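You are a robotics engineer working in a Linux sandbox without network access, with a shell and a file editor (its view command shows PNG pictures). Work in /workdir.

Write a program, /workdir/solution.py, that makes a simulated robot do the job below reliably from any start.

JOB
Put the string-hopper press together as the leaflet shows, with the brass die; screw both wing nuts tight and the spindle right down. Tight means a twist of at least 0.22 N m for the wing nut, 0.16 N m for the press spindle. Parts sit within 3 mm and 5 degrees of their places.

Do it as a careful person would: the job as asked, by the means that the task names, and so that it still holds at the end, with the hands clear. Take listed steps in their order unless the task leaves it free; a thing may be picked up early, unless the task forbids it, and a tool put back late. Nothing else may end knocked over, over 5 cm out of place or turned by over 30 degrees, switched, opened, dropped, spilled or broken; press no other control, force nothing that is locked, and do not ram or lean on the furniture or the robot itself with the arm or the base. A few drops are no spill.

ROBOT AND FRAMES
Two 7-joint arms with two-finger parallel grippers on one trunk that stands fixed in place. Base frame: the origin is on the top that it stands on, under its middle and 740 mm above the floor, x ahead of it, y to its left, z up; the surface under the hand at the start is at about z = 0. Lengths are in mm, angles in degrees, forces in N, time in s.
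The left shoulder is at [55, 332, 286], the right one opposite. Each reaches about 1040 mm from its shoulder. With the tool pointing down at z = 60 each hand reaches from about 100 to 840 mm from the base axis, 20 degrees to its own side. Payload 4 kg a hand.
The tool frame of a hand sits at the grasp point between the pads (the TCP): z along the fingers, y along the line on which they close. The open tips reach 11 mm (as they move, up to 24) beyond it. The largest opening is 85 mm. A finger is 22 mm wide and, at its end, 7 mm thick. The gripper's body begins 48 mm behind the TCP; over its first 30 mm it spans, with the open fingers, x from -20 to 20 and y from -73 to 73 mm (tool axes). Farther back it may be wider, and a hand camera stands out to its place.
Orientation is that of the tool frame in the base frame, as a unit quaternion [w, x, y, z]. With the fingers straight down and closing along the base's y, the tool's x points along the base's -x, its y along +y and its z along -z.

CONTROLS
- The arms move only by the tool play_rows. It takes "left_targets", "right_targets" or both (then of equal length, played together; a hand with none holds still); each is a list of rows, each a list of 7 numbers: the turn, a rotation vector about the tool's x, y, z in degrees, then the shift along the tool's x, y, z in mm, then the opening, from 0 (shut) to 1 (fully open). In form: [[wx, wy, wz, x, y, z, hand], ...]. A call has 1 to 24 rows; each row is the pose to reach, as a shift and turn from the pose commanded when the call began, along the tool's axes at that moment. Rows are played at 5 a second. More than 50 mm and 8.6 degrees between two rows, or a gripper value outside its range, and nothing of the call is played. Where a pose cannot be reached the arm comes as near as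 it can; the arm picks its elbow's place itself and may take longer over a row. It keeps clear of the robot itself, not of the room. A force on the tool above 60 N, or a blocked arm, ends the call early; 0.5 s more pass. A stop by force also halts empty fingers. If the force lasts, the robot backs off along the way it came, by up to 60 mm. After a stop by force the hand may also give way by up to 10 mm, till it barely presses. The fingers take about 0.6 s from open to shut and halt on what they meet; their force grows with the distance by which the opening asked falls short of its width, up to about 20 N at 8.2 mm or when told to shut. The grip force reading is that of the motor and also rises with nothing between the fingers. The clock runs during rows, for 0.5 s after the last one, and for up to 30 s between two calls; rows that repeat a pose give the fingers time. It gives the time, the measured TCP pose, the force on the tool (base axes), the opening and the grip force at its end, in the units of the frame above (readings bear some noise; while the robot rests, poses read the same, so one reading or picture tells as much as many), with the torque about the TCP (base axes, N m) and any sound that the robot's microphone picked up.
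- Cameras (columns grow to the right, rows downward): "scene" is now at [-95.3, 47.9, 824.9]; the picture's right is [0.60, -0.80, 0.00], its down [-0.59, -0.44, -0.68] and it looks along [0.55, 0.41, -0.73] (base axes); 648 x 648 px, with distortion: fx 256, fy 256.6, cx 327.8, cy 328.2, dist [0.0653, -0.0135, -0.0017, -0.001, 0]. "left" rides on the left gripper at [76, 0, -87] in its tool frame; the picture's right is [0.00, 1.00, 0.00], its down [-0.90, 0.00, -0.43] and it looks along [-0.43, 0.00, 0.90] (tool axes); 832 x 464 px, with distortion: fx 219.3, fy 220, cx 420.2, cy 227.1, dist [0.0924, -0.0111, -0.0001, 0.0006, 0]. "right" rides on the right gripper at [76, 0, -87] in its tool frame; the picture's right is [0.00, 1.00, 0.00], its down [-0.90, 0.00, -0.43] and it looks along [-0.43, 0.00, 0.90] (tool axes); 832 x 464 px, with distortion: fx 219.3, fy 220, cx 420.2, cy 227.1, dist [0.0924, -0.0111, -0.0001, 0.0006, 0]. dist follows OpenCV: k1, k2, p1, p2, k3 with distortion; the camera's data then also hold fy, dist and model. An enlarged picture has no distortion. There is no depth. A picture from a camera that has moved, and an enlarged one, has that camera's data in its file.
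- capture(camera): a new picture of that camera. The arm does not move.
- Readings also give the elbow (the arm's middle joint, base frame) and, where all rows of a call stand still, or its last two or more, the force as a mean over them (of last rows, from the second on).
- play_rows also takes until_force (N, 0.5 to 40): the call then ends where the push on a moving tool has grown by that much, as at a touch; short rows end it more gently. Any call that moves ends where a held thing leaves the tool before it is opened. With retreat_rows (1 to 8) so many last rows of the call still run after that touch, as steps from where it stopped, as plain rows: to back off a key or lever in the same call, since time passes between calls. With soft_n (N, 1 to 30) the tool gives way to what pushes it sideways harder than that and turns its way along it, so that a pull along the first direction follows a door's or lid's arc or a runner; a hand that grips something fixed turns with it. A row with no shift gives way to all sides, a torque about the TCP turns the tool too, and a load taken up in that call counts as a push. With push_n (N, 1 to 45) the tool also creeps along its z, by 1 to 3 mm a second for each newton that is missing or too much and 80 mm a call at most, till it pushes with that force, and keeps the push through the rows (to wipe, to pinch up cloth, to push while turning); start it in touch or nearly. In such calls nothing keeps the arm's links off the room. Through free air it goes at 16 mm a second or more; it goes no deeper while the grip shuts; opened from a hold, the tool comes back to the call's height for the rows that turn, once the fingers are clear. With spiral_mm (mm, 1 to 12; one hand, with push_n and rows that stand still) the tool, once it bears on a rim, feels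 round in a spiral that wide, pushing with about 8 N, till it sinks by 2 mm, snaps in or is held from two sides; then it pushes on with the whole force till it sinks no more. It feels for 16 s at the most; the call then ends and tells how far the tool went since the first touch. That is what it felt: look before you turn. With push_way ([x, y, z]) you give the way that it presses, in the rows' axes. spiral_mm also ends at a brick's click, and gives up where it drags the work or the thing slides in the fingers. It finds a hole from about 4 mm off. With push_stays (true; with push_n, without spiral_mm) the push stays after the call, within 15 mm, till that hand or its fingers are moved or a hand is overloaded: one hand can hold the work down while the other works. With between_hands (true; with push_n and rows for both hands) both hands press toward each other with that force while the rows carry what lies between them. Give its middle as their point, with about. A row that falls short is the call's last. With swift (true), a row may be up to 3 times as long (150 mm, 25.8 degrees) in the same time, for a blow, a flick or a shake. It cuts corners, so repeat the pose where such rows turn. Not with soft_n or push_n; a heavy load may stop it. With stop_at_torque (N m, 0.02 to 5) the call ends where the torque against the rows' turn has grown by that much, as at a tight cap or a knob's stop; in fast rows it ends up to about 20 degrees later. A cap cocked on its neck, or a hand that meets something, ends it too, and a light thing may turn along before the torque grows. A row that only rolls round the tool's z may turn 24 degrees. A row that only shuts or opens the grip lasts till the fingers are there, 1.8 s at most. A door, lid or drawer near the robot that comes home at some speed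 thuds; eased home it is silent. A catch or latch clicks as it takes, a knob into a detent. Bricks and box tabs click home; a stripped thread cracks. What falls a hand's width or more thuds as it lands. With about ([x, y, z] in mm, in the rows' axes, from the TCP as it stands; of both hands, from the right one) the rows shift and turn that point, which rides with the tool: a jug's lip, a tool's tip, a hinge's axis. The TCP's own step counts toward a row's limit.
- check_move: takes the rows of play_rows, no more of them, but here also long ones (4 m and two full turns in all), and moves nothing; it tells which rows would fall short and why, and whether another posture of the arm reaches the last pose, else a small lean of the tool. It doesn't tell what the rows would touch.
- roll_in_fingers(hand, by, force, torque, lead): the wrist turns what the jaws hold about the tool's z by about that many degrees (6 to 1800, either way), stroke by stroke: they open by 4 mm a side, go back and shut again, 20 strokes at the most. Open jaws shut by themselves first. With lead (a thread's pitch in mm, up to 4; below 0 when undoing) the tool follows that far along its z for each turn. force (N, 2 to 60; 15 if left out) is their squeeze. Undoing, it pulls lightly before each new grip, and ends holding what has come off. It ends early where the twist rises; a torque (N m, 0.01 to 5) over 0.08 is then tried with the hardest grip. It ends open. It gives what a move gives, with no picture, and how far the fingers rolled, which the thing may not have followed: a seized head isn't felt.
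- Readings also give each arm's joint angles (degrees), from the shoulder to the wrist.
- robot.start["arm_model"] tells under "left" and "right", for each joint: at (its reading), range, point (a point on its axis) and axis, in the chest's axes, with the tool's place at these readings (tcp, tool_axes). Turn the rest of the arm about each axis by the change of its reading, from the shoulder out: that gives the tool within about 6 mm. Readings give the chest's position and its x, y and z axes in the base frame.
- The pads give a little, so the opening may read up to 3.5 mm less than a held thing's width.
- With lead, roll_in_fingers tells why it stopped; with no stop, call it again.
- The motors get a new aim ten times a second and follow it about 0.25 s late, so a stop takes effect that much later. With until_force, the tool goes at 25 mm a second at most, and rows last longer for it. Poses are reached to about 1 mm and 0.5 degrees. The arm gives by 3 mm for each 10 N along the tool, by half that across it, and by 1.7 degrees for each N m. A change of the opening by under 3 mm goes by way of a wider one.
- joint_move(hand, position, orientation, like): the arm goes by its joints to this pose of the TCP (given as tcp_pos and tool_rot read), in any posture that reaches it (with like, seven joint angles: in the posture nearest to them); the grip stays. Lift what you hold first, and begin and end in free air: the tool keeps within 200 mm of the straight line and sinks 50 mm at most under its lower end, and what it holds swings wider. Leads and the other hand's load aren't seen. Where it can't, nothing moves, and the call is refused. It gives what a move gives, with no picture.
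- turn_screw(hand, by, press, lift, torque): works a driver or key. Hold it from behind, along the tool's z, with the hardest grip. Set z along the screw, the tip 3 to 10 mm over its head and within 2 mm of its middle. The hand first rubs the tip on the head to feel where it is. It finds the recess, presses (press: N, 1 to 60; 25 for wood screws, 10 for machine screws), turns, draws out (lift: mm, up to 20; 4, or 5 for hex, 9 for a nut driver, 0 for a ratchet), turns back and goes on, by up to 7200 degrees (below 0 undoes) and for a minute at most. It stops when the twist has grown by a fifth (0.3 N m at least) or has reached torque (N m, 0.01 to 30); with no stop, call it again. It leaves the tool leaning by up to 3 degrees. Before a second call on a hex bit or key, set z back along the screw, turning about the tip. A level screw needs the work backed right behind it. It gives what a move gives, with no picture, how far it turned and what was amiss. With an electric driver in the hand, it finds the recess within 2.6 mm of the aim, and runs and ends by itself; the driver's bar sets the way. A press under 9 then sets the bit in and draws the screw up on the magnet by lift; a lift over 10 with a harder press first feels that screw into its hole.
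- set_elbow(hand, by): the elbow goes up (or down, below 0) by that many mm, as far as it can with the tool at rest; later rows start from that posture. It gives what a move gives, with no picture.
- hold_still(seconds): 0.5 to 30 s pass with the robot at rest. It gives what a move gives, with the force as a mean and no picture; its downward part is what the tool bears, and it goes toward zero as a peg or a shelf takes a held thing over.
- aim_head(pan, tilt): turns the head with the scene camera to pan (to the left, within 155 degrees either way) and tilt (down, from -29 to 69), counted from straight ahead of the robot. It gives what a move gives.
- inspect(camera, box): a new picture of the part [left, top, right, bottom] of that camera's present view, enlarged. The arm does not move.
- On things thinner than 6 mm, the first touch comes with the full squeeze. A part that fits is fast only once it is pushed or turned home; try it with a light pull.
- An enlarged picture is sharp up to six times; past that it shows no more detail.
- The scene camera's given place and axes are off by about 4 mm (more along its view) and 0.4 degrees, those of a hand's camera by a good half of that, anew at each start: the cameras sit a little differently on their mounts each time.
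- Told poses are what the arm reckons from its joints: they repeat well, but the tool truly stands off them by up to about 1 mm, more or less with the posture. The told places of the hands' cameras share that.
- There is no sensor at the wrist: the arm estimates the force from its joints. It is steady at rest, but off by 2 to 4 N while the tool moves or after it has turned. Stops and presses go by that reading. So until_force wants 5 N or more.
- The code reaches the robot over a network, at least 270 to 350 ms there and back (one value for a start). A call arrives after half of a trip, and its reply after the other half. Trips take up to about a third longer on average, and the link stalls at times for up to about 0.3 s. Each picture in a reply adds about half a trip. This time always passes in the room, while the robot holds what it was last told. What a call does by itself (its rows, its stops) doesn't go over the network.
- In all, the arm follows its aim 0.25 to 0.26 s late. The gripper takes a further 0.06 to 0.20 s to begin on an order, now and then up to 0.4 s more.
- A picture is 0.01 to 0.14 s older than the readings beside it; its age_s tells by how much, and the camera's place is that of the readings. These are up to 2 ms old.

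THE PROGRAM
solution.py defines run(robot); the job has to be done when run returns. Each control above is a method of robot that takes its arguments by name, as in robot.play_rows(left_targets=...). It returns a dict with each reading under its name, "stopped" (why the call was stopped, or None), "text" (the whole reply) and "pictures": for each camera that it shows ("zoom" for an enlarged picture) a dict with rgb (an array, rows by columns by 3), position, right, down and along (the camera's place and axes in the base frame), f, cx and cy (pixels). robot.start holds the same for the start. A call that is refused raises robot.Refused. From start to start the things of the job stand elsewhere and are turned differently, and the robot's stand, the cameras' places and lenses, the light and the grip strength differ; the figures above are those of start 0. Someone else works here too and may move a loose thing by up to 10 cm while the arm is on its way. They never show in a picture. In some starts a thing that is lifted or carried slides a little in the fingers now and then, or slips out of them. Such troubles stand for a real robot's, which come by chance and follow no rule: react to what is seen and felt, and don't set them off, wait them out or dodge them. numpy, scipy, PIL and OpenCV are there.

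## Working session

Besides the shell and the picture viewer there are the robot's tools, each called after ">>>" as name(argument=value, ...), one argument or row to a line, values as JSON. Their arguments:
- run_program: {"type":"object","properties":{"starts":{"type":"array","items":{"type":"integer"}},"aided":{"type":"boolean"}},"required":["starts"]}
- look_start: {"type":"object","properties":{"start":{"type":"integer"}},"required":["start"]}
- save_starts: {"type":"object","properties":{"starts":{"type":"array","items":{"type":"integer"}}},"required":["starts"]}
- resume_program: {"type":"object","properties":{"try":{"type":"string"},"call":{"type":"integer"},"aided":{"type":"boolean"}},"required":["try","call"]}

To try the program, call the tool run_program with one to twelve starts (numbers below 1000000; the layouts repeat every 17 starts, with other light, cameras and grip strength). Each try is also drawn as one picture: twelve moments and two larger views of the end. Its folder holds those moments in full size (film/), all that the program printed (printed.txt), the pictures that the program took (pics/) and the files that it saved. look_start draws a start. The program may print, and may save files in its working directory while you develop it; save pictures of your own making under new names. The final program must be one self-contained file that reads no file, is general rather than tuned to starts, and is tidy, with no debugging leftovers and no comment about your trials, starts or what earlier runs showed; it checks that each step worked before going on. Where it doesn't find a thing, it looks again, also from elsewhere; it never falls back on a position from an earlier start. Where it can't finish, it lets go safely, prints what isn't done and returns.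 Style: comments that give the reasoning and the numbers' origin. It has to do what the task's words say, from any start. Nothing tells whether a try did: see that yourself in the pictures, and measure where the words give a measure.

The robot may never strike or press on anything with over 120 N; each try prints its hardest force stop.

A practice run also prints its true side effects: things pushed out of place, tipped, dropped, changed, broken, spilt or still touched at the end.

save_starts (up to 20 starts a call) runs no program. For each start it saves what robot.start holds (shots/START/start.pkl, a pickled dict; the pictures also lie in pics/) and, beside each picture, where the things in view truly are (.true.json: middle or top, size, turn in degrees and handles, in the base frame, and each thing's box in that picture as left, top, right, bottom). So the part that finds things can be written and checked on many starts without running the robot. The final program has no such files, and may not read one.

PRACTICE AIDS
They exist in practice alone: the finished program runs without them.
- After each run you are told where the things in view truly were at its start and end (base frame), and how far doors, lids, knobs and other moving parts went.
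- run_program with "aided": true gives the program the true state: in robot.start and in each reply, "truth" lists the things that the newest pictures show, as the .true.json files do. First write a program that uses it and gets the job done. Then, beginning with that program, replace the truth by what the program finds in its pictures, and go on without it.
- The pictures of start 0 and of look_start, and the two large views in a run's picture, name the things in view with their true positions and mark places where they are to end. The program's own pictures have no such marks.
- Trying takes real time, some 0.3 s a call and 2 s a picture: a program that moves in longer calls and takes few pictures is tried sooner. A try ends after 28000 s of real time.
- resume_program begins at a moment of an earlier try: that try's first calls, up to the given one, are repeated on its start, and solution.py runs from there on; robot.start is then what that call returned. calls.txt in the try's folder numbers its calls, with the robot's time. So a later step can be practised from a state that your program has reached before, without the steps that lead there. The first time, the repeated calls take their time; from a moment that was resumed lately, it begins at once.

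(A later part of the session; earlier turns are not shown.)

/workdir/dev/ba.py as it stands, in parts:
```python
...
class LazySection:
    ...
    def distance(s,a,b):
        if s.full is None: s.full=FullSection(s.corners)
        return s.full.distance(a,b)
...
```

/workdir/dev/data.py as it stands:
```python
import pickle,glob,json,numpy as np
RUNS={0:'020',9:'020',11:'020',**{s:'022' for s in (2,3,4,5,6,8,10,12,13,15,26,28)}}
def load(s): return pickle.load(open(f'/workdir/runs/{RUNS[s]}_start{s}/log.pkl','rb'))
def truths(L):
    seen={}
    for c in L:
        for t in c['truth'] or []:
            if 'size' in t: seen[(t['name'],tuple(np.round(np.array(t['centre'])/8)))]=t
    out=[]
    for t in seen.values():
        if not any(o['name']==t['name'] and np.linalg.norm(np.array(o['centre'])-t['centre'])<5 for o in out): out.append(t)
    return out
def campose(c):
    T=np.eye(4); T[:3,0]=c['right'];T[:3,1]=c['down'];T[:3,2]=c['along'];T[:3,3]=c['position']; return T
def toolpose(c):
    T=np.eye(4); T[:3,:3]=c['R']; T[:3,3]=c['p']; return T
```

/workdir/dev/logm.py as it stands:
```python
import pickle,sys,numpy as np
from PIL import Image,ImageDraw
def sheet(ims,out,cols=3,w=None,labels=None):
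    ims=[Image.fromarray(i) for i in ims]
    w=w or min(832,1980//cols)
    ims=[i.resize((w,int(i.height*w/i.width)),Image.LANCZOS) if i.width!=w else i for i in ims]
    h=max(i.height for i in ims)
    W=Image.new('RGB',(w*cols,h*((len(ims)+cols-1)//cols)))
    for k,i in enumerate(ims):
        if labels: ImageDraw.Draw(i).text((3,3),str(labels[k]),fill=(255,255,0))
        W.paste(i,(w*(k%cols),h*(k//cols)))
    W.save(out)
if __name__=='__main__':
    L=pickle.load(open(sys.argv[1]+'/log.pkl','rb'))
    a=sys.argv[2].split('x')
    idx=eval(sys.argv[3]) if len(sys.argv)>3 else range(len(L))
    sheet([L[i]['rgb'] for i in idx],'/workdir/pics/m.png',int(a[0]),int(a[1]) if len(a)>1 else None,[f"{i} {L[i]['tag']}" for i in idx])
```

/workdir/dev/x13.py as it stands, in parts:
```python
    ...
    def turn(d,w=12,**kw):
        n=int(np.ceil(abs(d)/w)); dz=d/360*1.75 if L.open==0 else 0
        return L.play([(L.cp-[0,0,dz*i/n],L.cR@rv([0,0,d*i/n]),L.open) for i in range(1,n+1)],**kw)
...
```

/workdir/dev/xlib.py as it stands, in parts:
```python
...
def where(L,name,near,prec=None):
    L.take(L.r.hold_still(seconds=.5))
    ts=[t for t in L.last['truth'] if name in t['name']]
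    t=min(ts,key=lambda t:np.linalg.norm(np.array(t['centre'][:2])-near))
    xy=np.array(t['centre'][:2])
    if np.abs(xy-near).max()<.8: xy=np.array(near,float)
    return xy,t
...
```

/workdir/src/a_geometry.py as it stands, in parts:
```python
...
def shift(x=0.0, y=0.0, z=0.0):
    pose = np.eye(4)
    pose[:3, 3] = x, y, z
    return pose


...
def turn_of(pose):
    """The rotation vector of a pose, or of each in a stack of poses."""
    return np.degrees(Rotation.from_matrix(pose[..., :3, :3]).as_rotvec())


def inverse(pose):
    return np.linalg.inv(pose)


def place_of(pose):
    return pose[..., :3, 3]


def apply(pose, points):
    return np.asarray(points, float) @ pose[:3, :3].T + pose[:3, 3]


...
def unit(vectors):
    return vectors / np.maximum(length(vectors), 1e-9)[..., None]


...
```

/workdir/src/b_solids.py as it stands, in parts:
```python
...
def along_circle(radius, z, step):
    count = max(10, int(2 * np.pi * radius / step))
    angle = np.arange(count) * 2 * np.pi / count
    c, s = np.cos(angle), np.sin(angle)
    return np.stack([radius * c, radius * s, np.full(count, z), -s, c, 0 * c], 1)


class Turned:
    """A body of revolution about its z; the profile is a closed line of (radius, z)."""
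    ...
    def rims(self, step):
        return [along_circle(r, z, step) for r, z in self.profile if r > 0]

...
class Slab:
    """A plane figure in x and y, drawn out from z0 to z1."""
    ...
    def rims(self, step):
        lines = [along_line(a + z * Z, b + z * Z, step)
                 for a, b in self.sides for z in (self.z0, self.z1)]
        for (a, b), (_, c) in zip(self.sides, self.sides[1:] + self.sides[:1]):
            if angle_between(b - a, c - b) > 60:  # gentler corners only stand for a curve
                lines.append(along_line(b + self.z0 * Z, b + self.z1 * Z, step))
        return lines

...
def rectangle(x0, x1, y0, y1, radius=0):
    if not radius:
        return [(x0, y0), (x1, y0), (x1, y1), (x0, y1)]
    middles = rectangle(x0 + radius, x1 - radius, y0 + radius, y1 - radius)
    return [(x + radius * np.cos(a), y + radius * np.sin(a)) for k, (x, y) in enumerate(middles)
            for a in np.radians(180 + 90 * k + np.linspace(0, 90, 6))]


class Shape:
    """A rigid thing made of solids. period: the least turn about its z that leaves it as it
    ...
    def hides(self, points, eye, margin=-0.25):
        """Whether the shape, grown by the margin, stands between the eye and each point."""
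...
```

View /workdir/pics/m.png

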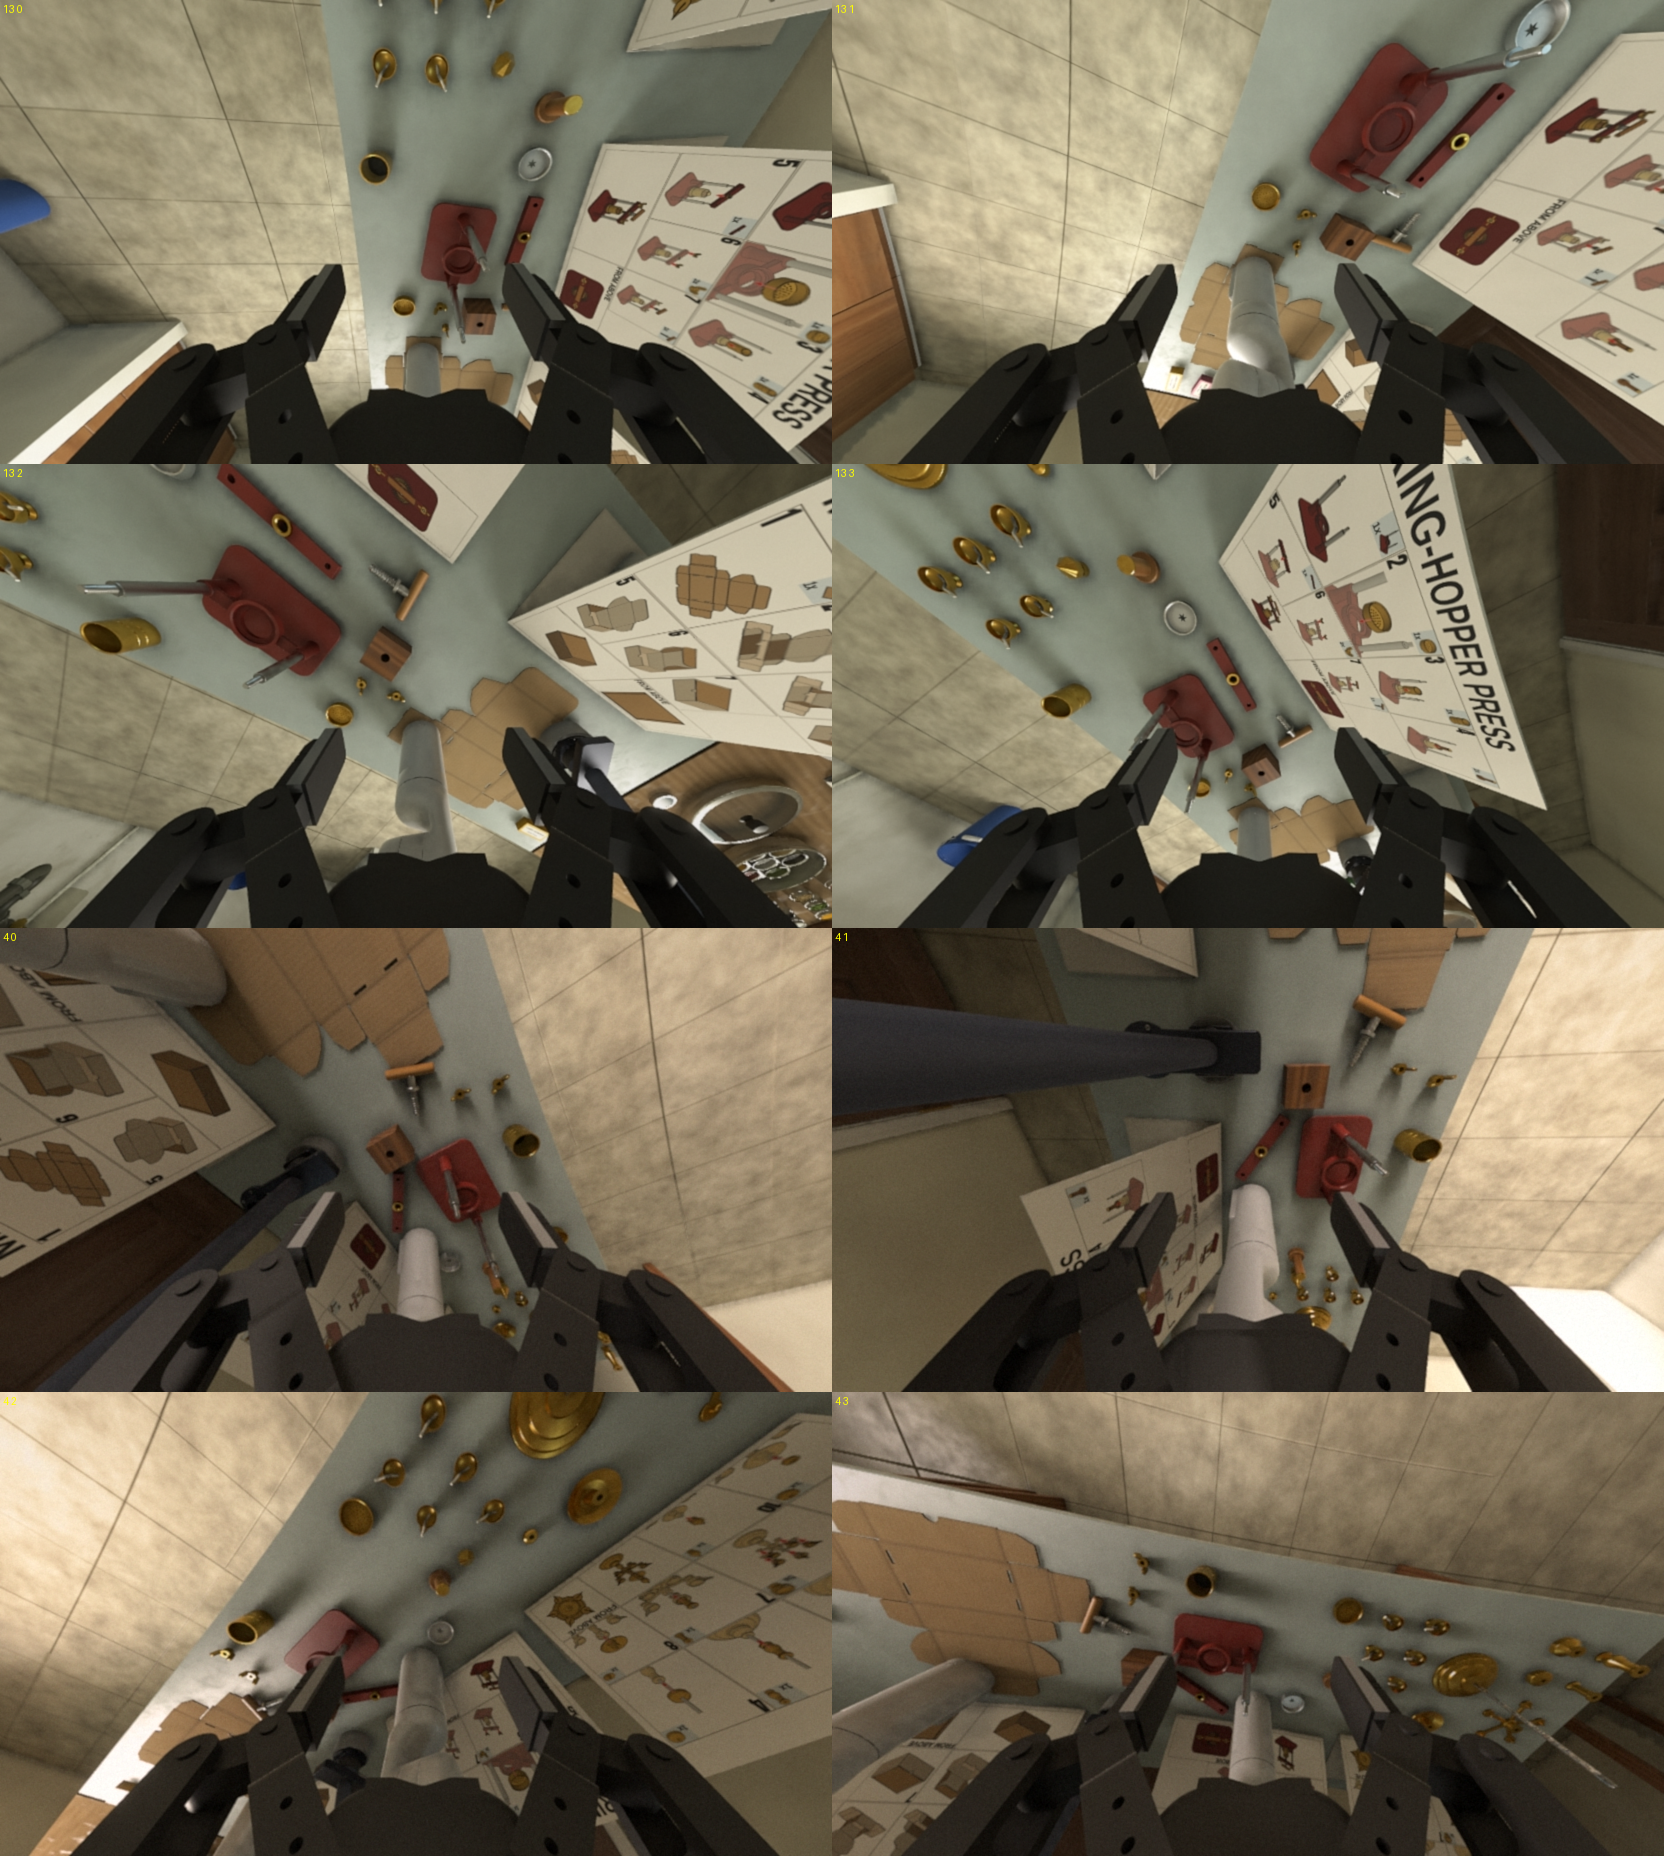

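View /workdir/pics/m1.png

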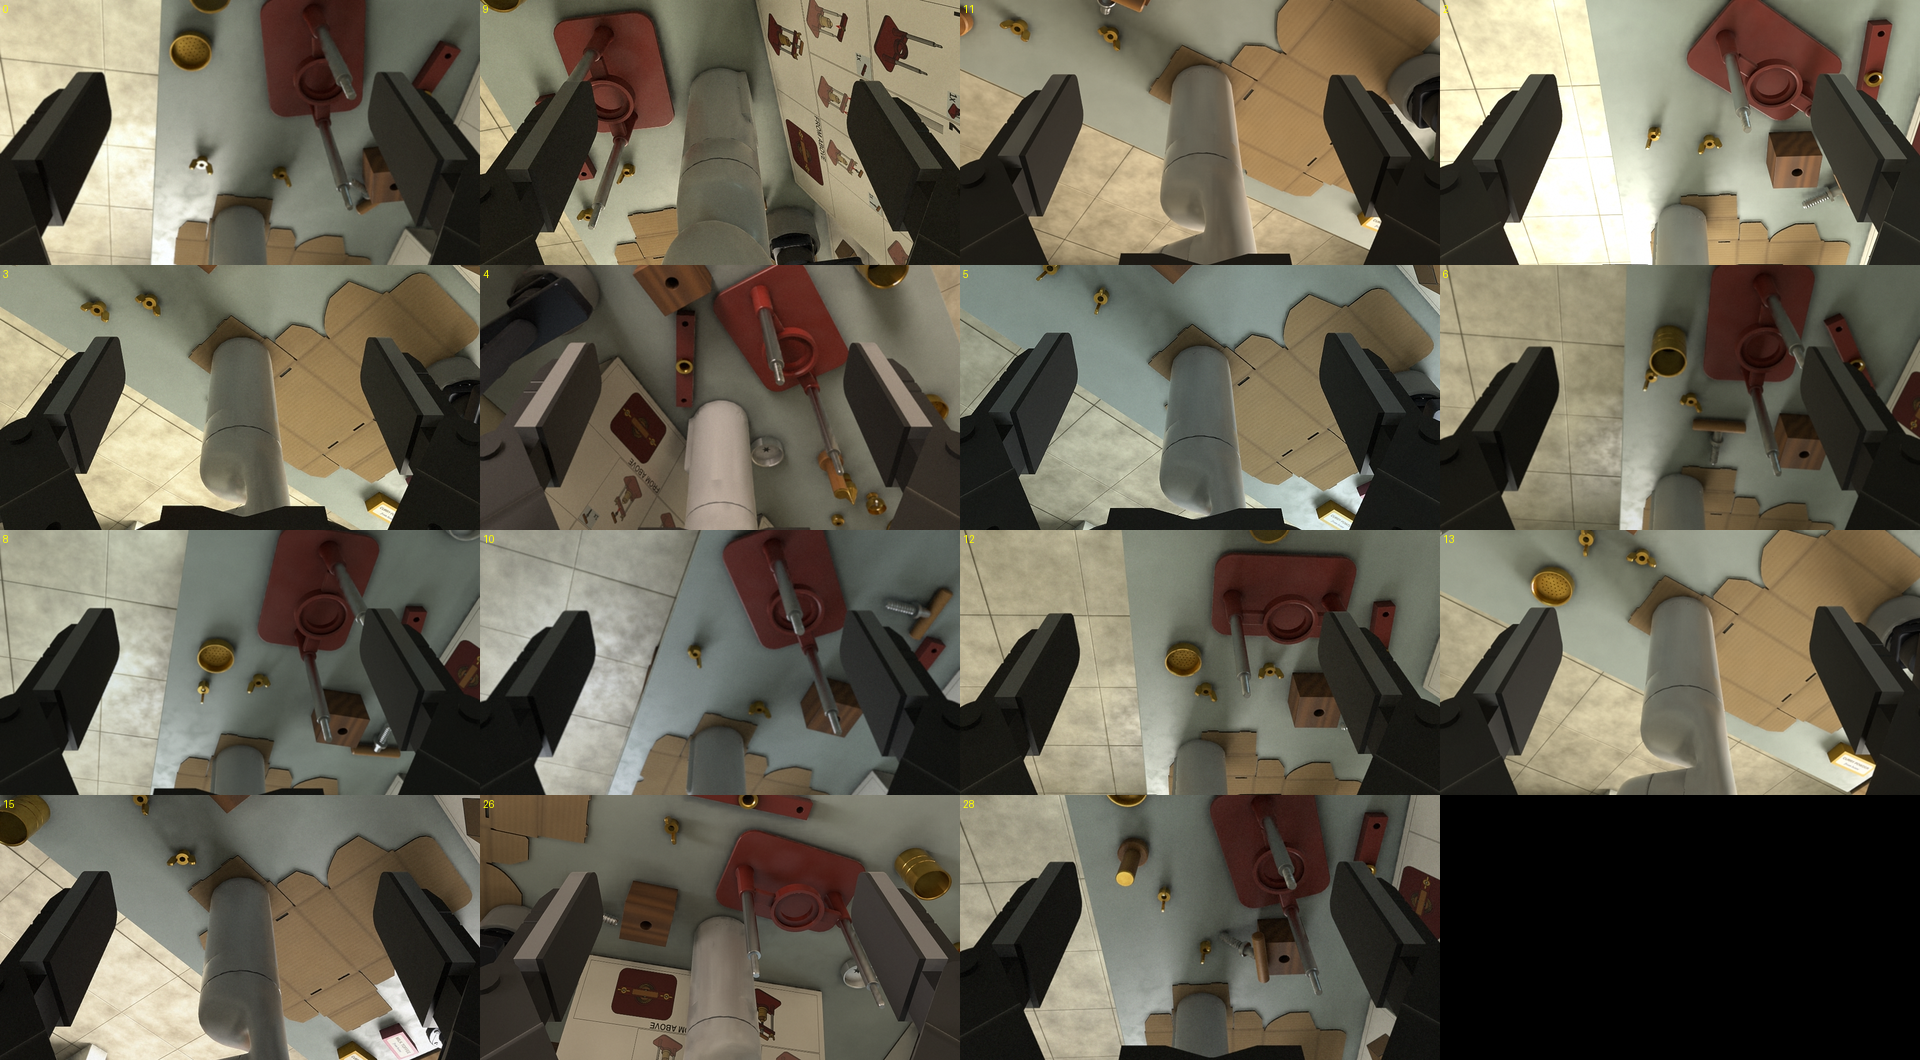

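```bash
cd /workdir; cat > src/c_parts.py <<'E'
# ---------------------------------------------------------------------------------------------
# The press and the gripper, as measured in enlarged pictures. z runs up from each part's foot.
# ---------------------------------------------------------------------------------------------

STUD = 72.0  # from the middle of the press to each stud
BOTH_SIDES = (np.eye(4), turn(z=180))

STAND = Shape("stand", [
    Slab("red", rectangle(-100, 100, -70, 70, 25), 0, 13.5),
    Turned("red", [(22, 58), (36, 58), (36, 72), (31.6, 72), (29.6, 70), (29.6, 66), (22, 66)]),
    *(solid for side in BOTH_SIDES for solid in (
        Slab("red", rectangle(34, 64, -10, 10), 59, 65, side),
        Turned("red", [(0, 13), (13.5, 13), (11, 66.5), (9.5, 68), (0, 68)], side @ shift(STUD)),
        Turned("steel", [(0, 67), (7.5, 67), (7.5, 169), (4, 169), (4, 192.3), (3, 194), (0, 194)],
               side @ shift(STUD))))])
DIE = Shape("brass die", [
    Turned("brass", [(0, 0), (27.8, 0), (29, 1.2), (29, 16), (27.35, 16), (26.1, 14.85),
                     (26.1, 3), (0, 3)])], period=0)
BARREL = Shape("barrel", [
    Turned("brass", [(22.6, 0), (25.5, 0), (25.5, 56), (23.8, 56), (22.6, 54.9)])], period=0)
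PISTON = Shape("piston", [
    Turned("wood", [(0, 0), (20.5, 0), (22, 1.5), (22, 14), (20, 16), (12, 16), (12, 70), (0, 70)]),
    Turned("brass", [(0, 70), (12, 70), (12, 71), (11, 72), (0, 72)])], period=0)
BRIDGE = Shape("bridge", [
    Slab("red", rectangle(-86, 86, -13, 13), 0, 16),
    Turned("brass", [(7.4, 15.9), (12.5, 15.9), (12.5, 22), (9.2, 22), (7.4, 20.2)]),
    *(Turned("red", [(0, 0), (4.6, 0), (4.6, 16), (0, 16)], side @ shift(STUD))  # the holes' rims
      for side in BOTH_SIDES)])
NUT = Shape("wing nut", [
    Turned("brass", [(4.3, 0), (9.5, 0), (9.5, 12), (4.3, 12)]),
    *(Slab("brass", rectangle(-5.1, 5.1, -10.5, 10.5, 4.8), -1.95, 1.95,
           side @ shift(13.85, 0, 14.45) @ turn(y=18) @ turn(x=90)) for side in BOTH_SIDES)])
SPINDLE = Shape("spindle", [
    Turned("steel", [(0, 0), (4.4, 0), (6.7, 3), (6.7, 48), (12, 48), (12, 53), (7, 53), (7, 81),
                     (0, 81)]),
    Turned("wood", [(0, -45), (7, -45), (9, -43), (9, 43), (7, 45), (0, 45)],
           shift(z=81) @ turn(y=90))])

# The fully open pads, each a rubber face on a plate, in the tool frame.
PAD_OUTLINE = rectangle(-11, 11, -26, 11.5)[:2] + rectangle(-11, 11, -26, 11.5, 4.7)[12:]
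OPEN_PADS = Shape("pads", [Slab("black", PAD_OUTLINE, inner, outer, side @ turn(x=90))
                           for side in BOTH_SIDES for inner, outer in ((42.7, 44.25), (44.25, 49.3))])


def tips_ahead(width):
    """How far the finger tips reach beyond the TCP: the fingers swing on links of 57 mm."""
    return np.sqrt(57.15 ** 2 - (width / 2 - 5.4) ** 2) - 31.9


def hand_boxes(width):
    """Boxes round the hand (lowest and highest corner, tool frame); the two pads come first,
    then the rest of the fingers, the body, and last what lies behind the camera."""
    y, tip = width / 2, tips_ahead(width)
    finger = [((-11, y, tip - 37.5), (11, y + 7, tip)),
              ((-8, y + 7, tip - 42), (8, y + 14.5, tip - 6)),
              ((-20, y - 10, -50), (20, y + 33, tip - 39)),
              ((-15, y, tip - 68), (15, y + 37, tip - 44))]
    fingers = [np.sort(np.array(box) * [1, side, 1], axis=0) for box in finger for side in (1, -1)]
    return np.array(fingers + [
        ((-20, -max(62, y + 33), -98), (20, max(62, y + 33), -46)),
        ((-48, -48, -360), (48, 48, -96)), ((-56, -30, -120), (-30, 30, -82)),
        ((38, -14, -125), (97, 14, -82)), ((38, -47, -168), (82, 47, -136))])


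def corners_of(boxes):
    highest = np.array(list(itertools.product((False, True), repeat=3)))
    return np.where(highest, boxes[..., 1:, :], boxes[..., :1, :])


E
cat > src/d_views.py <<'E'
# ---------------------------------------------------------------------------------------------
# Pictures.
# ---------------------------------------------------------------------------------------------


def told_camera(picture):
    pose = shift(*picture["position"])
    pose[:3, :3] = np.transpose([picture["right"], picture["down"], picture["along"]])
    return pose


def lens_of(picture):
    return np.array([[picture["f"], 0, picture["cx"]],
                     [0, picture.get("fy", picture["f"]), picture["cy"]], [0, 0, 1]])


def sampled(image, pixels):
    """The image's values at an array of pixels; 0 outside of it."""
    flat = pixels.reshape(-1, 2).astype(np.float32)
    block = np.pad(flat, ((0, -len(flat) % 256 or 256), (0, 0))).reshape(-1, 256, 2)
    values = cv2.remap(image, block, None, cv2.INTER_LINEAR).reshape(-1, *image.shape[2:])
    return values[:len(flat)].reshape(*pixels.shape[:-1], *image.shape[2:])


class View:
    """A picture freed of distortion, with its camera's pose. covers: the corners of boxes in
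    front of the camera, whose part of the picture is of no use."""

    def __init__(self, picture, pose, covers=()):
        self.pose, self.eye, self.lens = pose, place_of(pose), lens_of(picture)
        self.projection = self.lens @ inverse(pose)[:3]
        self.rgb = picture["rgb"]
        usable = np.full(self.rgb.shape[:2], 255, np.uint8)
        if "dist" in picture:
            self.rgb, usable = (cv2.undistort(image, self.lens, np.array(picture["dist"], float))
                                for image in (self.rgb, usable))
        for corners in covers:
            cv2.fillConvexPoly(usable, cv2.convexHull(self.pixels(corners).astype(np.int32)), 0)
        self.usable = cv2.erode(usable, np.ones((7, 7)), borderValue=0)

    def pixels(self, points):
        seen = apply(self.projection, points)
        return seen[..., :2] / np.maximum(seen[..., 2:], 1.0)

    def shows(self, points):
        return (sampled(self.usable, self.pixels(points)) == 255) & (
            (points - self.eye) @ self.pose[:3, 2] > 1)

    def rays(self, pixels):
        """Directions through the pixels, each one unit long along the camera's axis."""
        flat = np.concatenate([pixels, np.ones_like(pixels[..., :1])], -1)
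        return flat @ np.linalg.inv(self.projection[:, :3]).T

    def tones(self):
        """Logarithms of the colours, so that a contrast counts the same in shade and light."""
        return cv2.GaussianBlur(np.log(self.rgb + np.float32(8)), (0, 0), 0.8)


E
cat > dev/v1.py <<'E'
import sys; sys.path.insert(0,'/workdir/dev')
from logm import sheet
from data import *
for f in ['a_geometry','b_solids','c_parts','d_views']: exec(open(f'/workdir/src/{f}.py').read())
np.set_printoptions(precision=2,suppress=True,linewidth=200)
SH={'press stand':STAND,'brass die':DIE,'press barrel':BARREL,'wooden piston':PISTON,'press bridge':BRIDGE,'wing nut':NUT,'press spindle':SPINDLE}
def tpose(t):
    sh=SH[t['name']]
    if sh is SPINDLE: return shift(*t['centre'])@turn(z=t['yaw'])@turn(x=t['tilt'])@shift(z=-45)
    return shift(*t['centre'][:2])@turn(z=t['yaw'])
def view(c,mount=None,cover=True):
    T=toolpose(c); P=campose(c)
    return View(c,P,apply(T,corners_of(hand_boxes(c['width'])[:9])) if cover else ())
E
cat > dev/v2.py <<'E'
exec(open('/workdir/dev/v1.py').read())
im=np.full((700,700,3),255,np.uint8); col=dict(red=(200,0,0),brass=(200,170,0),wood=(0,0,255),steel=(120,120,120),table=(0,200,0),other=(0,220,220))
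pts={k:[] for k in col}
for s in RUNS:
    L=load(s); TT=[t for t in truths(L) if t['name'] in SH]
    for c in L:
        if c['tag']!='wide': continue
        v=view(c); T=v.tones()
        pts['other'].append(T[v.usable>0][::1500])
        for t in TT:
            sh=SH[t['name']]; P=apply(tpose(t),sh.skin); e=apply(inverse(tpose(t)),v.eye)
            d=unit(e-sh.skin); ok=v.shows(P)&~sh.hides(sh.skin+d,e)&(sh.distance(sh.skin+4*d)>3)
            for m in set(sh.materials): 
                a=sampled(T,v.pixels(P[ok&(sh.materials==m)])); pts[m].append(a[::max(1,len(a)//15)])
            Q=np.array(t['centre'])*[1,1,0]+along_circle(sh.radius+15,0,30)[:,:3]; pts['table'].append(np.median(sampled(T,v.pixels(Q[v.shows(Q)])),0)[None]) if v.shows(Q).sum()>5 else 0
for k in ['other','red','brass','wood','table']:
    a=np.vstack(pts[k]); u,w=a[:,0]-a[:,1],a[:,1]-a[:,2]
    print(k,np.percentile(u,[5,25,50,75,95]),np.percentile(w,[5,25,50,75,95]))
    for x,y in zip(u,w): cv2.circle(im,(int(150+x*300),int(600-y*300)),1,col[k],-1)
for g in np.arange(-.5,2,.25): cv2.line(im,(int(150+g*300),0),(int(150+g*300),700),(0,0,0) if g==0 else (200,200,200)); cv2.line(im,(0,int(600-g*300)),(700,int(600-g*300)),(0,0,0) if g==0 else (200,200,200))
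sheet([im],'/workdir/pics/m.png',1,700)
for sh in SH.values(): print(sh.name,sh.radius,sh.step,len(sh.skin),len(sh.rims(sh.step)),len(sh.points))
L=load(0)
for c in L[:4]: print(c['tag'],{k:c[k] for k in ('f','cx','cy')},turn_of(inverse(toolpose(c))@campose(c)),place_of(inverse(toolpose(c))@campose(c)),'dist' in c)
for s in RUNS:
    c=load(s)[0]; print(s,turn_of(inverse(toolpose(c))@campose(c)),place_of(inverse(toolpose(c))@campose(c)),c['f'],c['cx'],c['cy'],c['dist'][:2])
E
python3 dev/v2.py
```

```text
other [-0.07 -0.02  0.04  0.08  0.33] [0.06 0.12 0.16 0.22 0.38]
red [0.4  0.55 0.63 0.7  0.86] [0.08 0.13 0.18 0.22 0.29]
brass [0.01 0.11 0.18 0.24 0.32] [0.18 0.38 0.58 0.78 1.03]
wood [0.11 0.23 0.27 0.31 0.38] [0.21 0.37 0.46 0.52 0.59]
table [-0.09 -0.04 -0.03  0.01  0.07] [0.06 0.09 0.13 0.16 0.2 ]
stand 148.3415461841098 10.595824727436414 464 456 802
brass die 30.117185973375456 2.151227569526818 606 480 845
barrel 37.8714932369982 2.7051066597855855 631 277 768
piston 41.42764777295472 2.9591176980681944 336 300 483
bridge 87.4414089547967 6.245814925342621 178 226 336
wing nut 22.3820685356796 1.5987191811199715 250 250 418
spindle 62.24146527838174 4.445818948455838 258 126 368
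wide {'f': 219.3, 'cx': 420.2, 'cy': 227.1} [-20.03 -19.86  88.4 ] [ 74.73  -0.85 -87.47] True
fingers {'f': 612.4, 'cx': 416.9, 'cy': 34.1} [-20.03 -19.84  88.37] [ 74.59  -0.87 -87.57] False
press stand {'f': 813.4, 'cx': 220.1, 'cy': 62.9} [-20.03 -19.85  88.37] [ 74.59  -0.87 -87.57] False
brass die {'f': 2163.0, 'cx': 707.2, 'cy': 50.3} [-20.03 -19.85  88.37] [ 74.67  -0.93 -87.47] False
0 [-20.03 -19.86  88.4 ] [ 74.73  -0.85 -87.47] 219.3 420.2 227.1 [ 0.09 -0.01]
9 [-19.95 -20.04  88.64] [ 77.04   0.19 -86.42] 219.3 420.2 227.1 [ 0.09 -0.01]
11 [-19.94 -19.87  88.27] [ 74.76  -0.84 -87.42] 219.3 420.2 227.1 [ 0.09 -0.01]
2 [-20.01 -20.09  88.43] [ 75.03   0.59 -86.85] 219.3 420.2 227.1 [ 0.09 -0.01]
3 [-20.02 -19.99  88.2 ] [ 75.55  -0.19 -86.71] 219.3 420.2 227.1 [ 0.09 -0.01]
4 [-19.98 -20.08  88.55] [ 75.74   1.23 -86.91] 219.3 420.2 227.1 [ 0.09 -0.01]
5 [-19.91 -19.74  88.14] [ 75.89  -0.95 -86.84] 219.3 420.2 227.1 [ 0.09 -0.01]
6 [-19.96 -19.94  88.17] [ 75.85   0.33 -87.01] 219.3 420.2 227.1 [ 0.09 -0.01]
8 [-19.99 -19.91  88.24] [ 75.47   0.2  -87.  ] 219.3 420.2 227.1 [ 0.09 -0.01]
10 [-19.97 -19.62  88.31] [ 75.97   0.17 -87.03] 219.3 420.2 227.1 [ 0.09 -0.01]
12 [-20.03 -19.96  88.43] [ 76.22   0.63 -86.64] 219.3 420.2 227.1 [ 0.09 -0.01]
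13 [-19.95 -19.97  88.24] [ 75.81  -1.43 -87.28] 219.3 420.2 227.1 [ 0.09 -0.01]
15 [-20.01 -19.93  88.37] [ 74.73  -0.18 -87.23] 219.3 420.2 227.1 [ 0.09 -0.01]
26 [-19.88 -20.1   88.57] [ 76.99  -0.73 -86.84] 219.3 420.2 227.1 [ 0.09 -0.01]
28 [-19.94 -19.75  88.19] [ 74.96  -0.34 -87.27] 219.3 420.2 227.1 [ 0.09 -0.01]
```

View /workdir/pics/m.png

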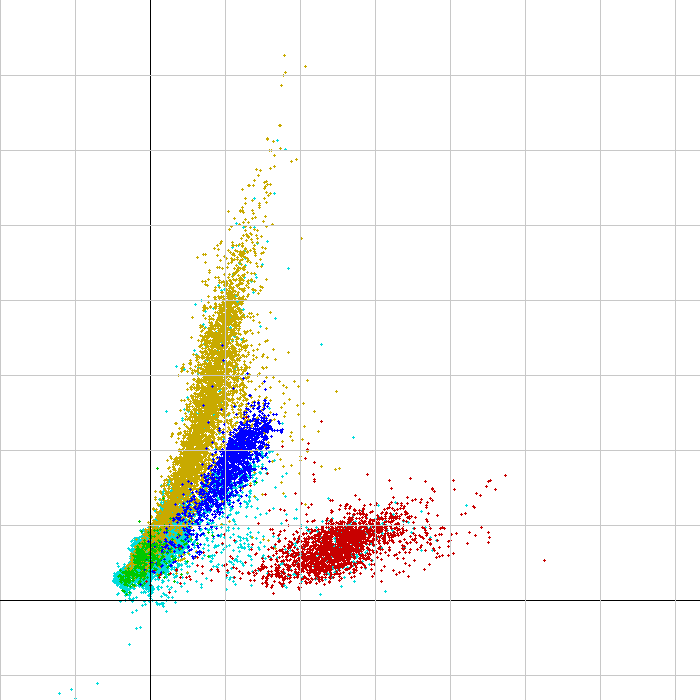

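```bash
cd /workdir; cat > dev/v3.py <<'E'
exec(open('/workdir/dev/v1.py').read())
import time
def raised_points(view, others):
    def texture(v):
        grey=v.tones().mean(2); return grey-cv2.GaussianBlur(grey,(0,0),2.0)
    mine=texture(view)
    grey=view.tones().mean(2)
    edge=cv2.Canny(*(np.int16(1000*cv2.Sobel(grey,-1,*d)/8) for d in ((1,0),(0,1))),20,35,L2gradient=True)
    pixels=np.argwhere((edge>0)&(view.usable>0))[:,::-1].astype(float)
    pixels=pixels[view.rays(pixels)[:,2]<-.3]
    patch=np.array(list(itertools.product((-2,0,2),repeat=2))+list(itertools.product((-1,1),repeat=2)))
    around=pixels[:,None]+patch
    rays=view.rays(around); rays=(rays/-rays[...,2:]).astype(np.float32)
    def norm(a):
        a=a-a.mean(1,keepdims=True); return a
    a=norm(sampled(view.tones(),around)); ea=(a*a).sum((1,2))
    near=np.linspace(1/3000,1/140,90); cost=[]
    tones=[o.tones() for o in others]
    for n in near:
        pts=view.eye+rays/n; cs=[]
        for o,t in zip(others,tones):
            uv=o.pixels(pts); b=norm(sampled(t,uv))
            c=((a-b)**2).sum((1,2))/(ea+(b*b).sum((1,2)))
            cs.append(np.where(sampled(o.usable,uv[:,4])==255,c,np.nan))
        cost.append(cs)
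    cost=np.array(cost)
    both=~np.isnan(cost).any(1); cost=np.nan_to_num(cost,nan=.1).mean(1)
    k=cost[1:-1].argmin(0)+1; i=np.arange(len(k))
    l,m,r=cost[k-1,i],cost[k,i],cost[k+1,i]
    rival=np.where(np.abs(np.arange(len(near))[:,None]-k)>3,cost,9).min(0)
    ok=both[k,i]&(m<.1)&(rival>2*m+.02)
    n=near[k]+(near[1]-near[0])*.5*(l-r)/np.maximum(l+r-2*m,1e-6)
    return (view.eye+rays[:,4]/n[:,None])[ok]
if __name__=='__main__':
  ims=[]
  for s in (13,4,9,2):
    L=load(s); P=[];t0=time.time()
    for k in range(4):
        vs=[view(c) for c in L if c['stop']==k and c['tag'].startswith('wide')]
        P.append(raised_points(vs[0],vs[1:]))
    P=np.vstack(P); print(s,len(P),(P[:,2]>8).sum(),time.time()-t0)
    st=[t for t in truths(L) if t['name']=='press stand'][0]['centre']
    im=np.full((950,950,3),255,np.uint8); px=lambda p:(int(475+(p[0]-st[0])),int(475-(p[1]-st[1])))
    for p in P[np.argsort(P[:,2])]:
        if p[2]<-15: continue
        c=(200,200,200) if p[2]<8 else cv2.applyColorMap(np.uint8([[255*(min(p[2],270)/270)**.5]]),cv2.COLORMAP_JET)[0,0,::-1].tolist()
        cv2.circle(im,px(p),1,c,-1)
    for t in truths(L):
        q=apply(shift(*t['centre'])@turn(z=t['yaw']),[(*c,0) for c in rectangle(-t['size'][0]/2,t['size'][0]/2,-t['size'][1]/2,t['size'][1]/2)])
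        cv2.polylines(im,[np.int32([px(p) for p in q])],True,(0,0,0))
    ims.append(im)
  sheet(ims,'/workdir/pics/m.png',2,950)
E
python3 dev/v3.py
```

```text
13 44304 27560 16.306094646453857
4 36018 18130 17.152312755584717
9 36139 17485 17.92261242866516
2 37044 22518 15.168168306350708
```

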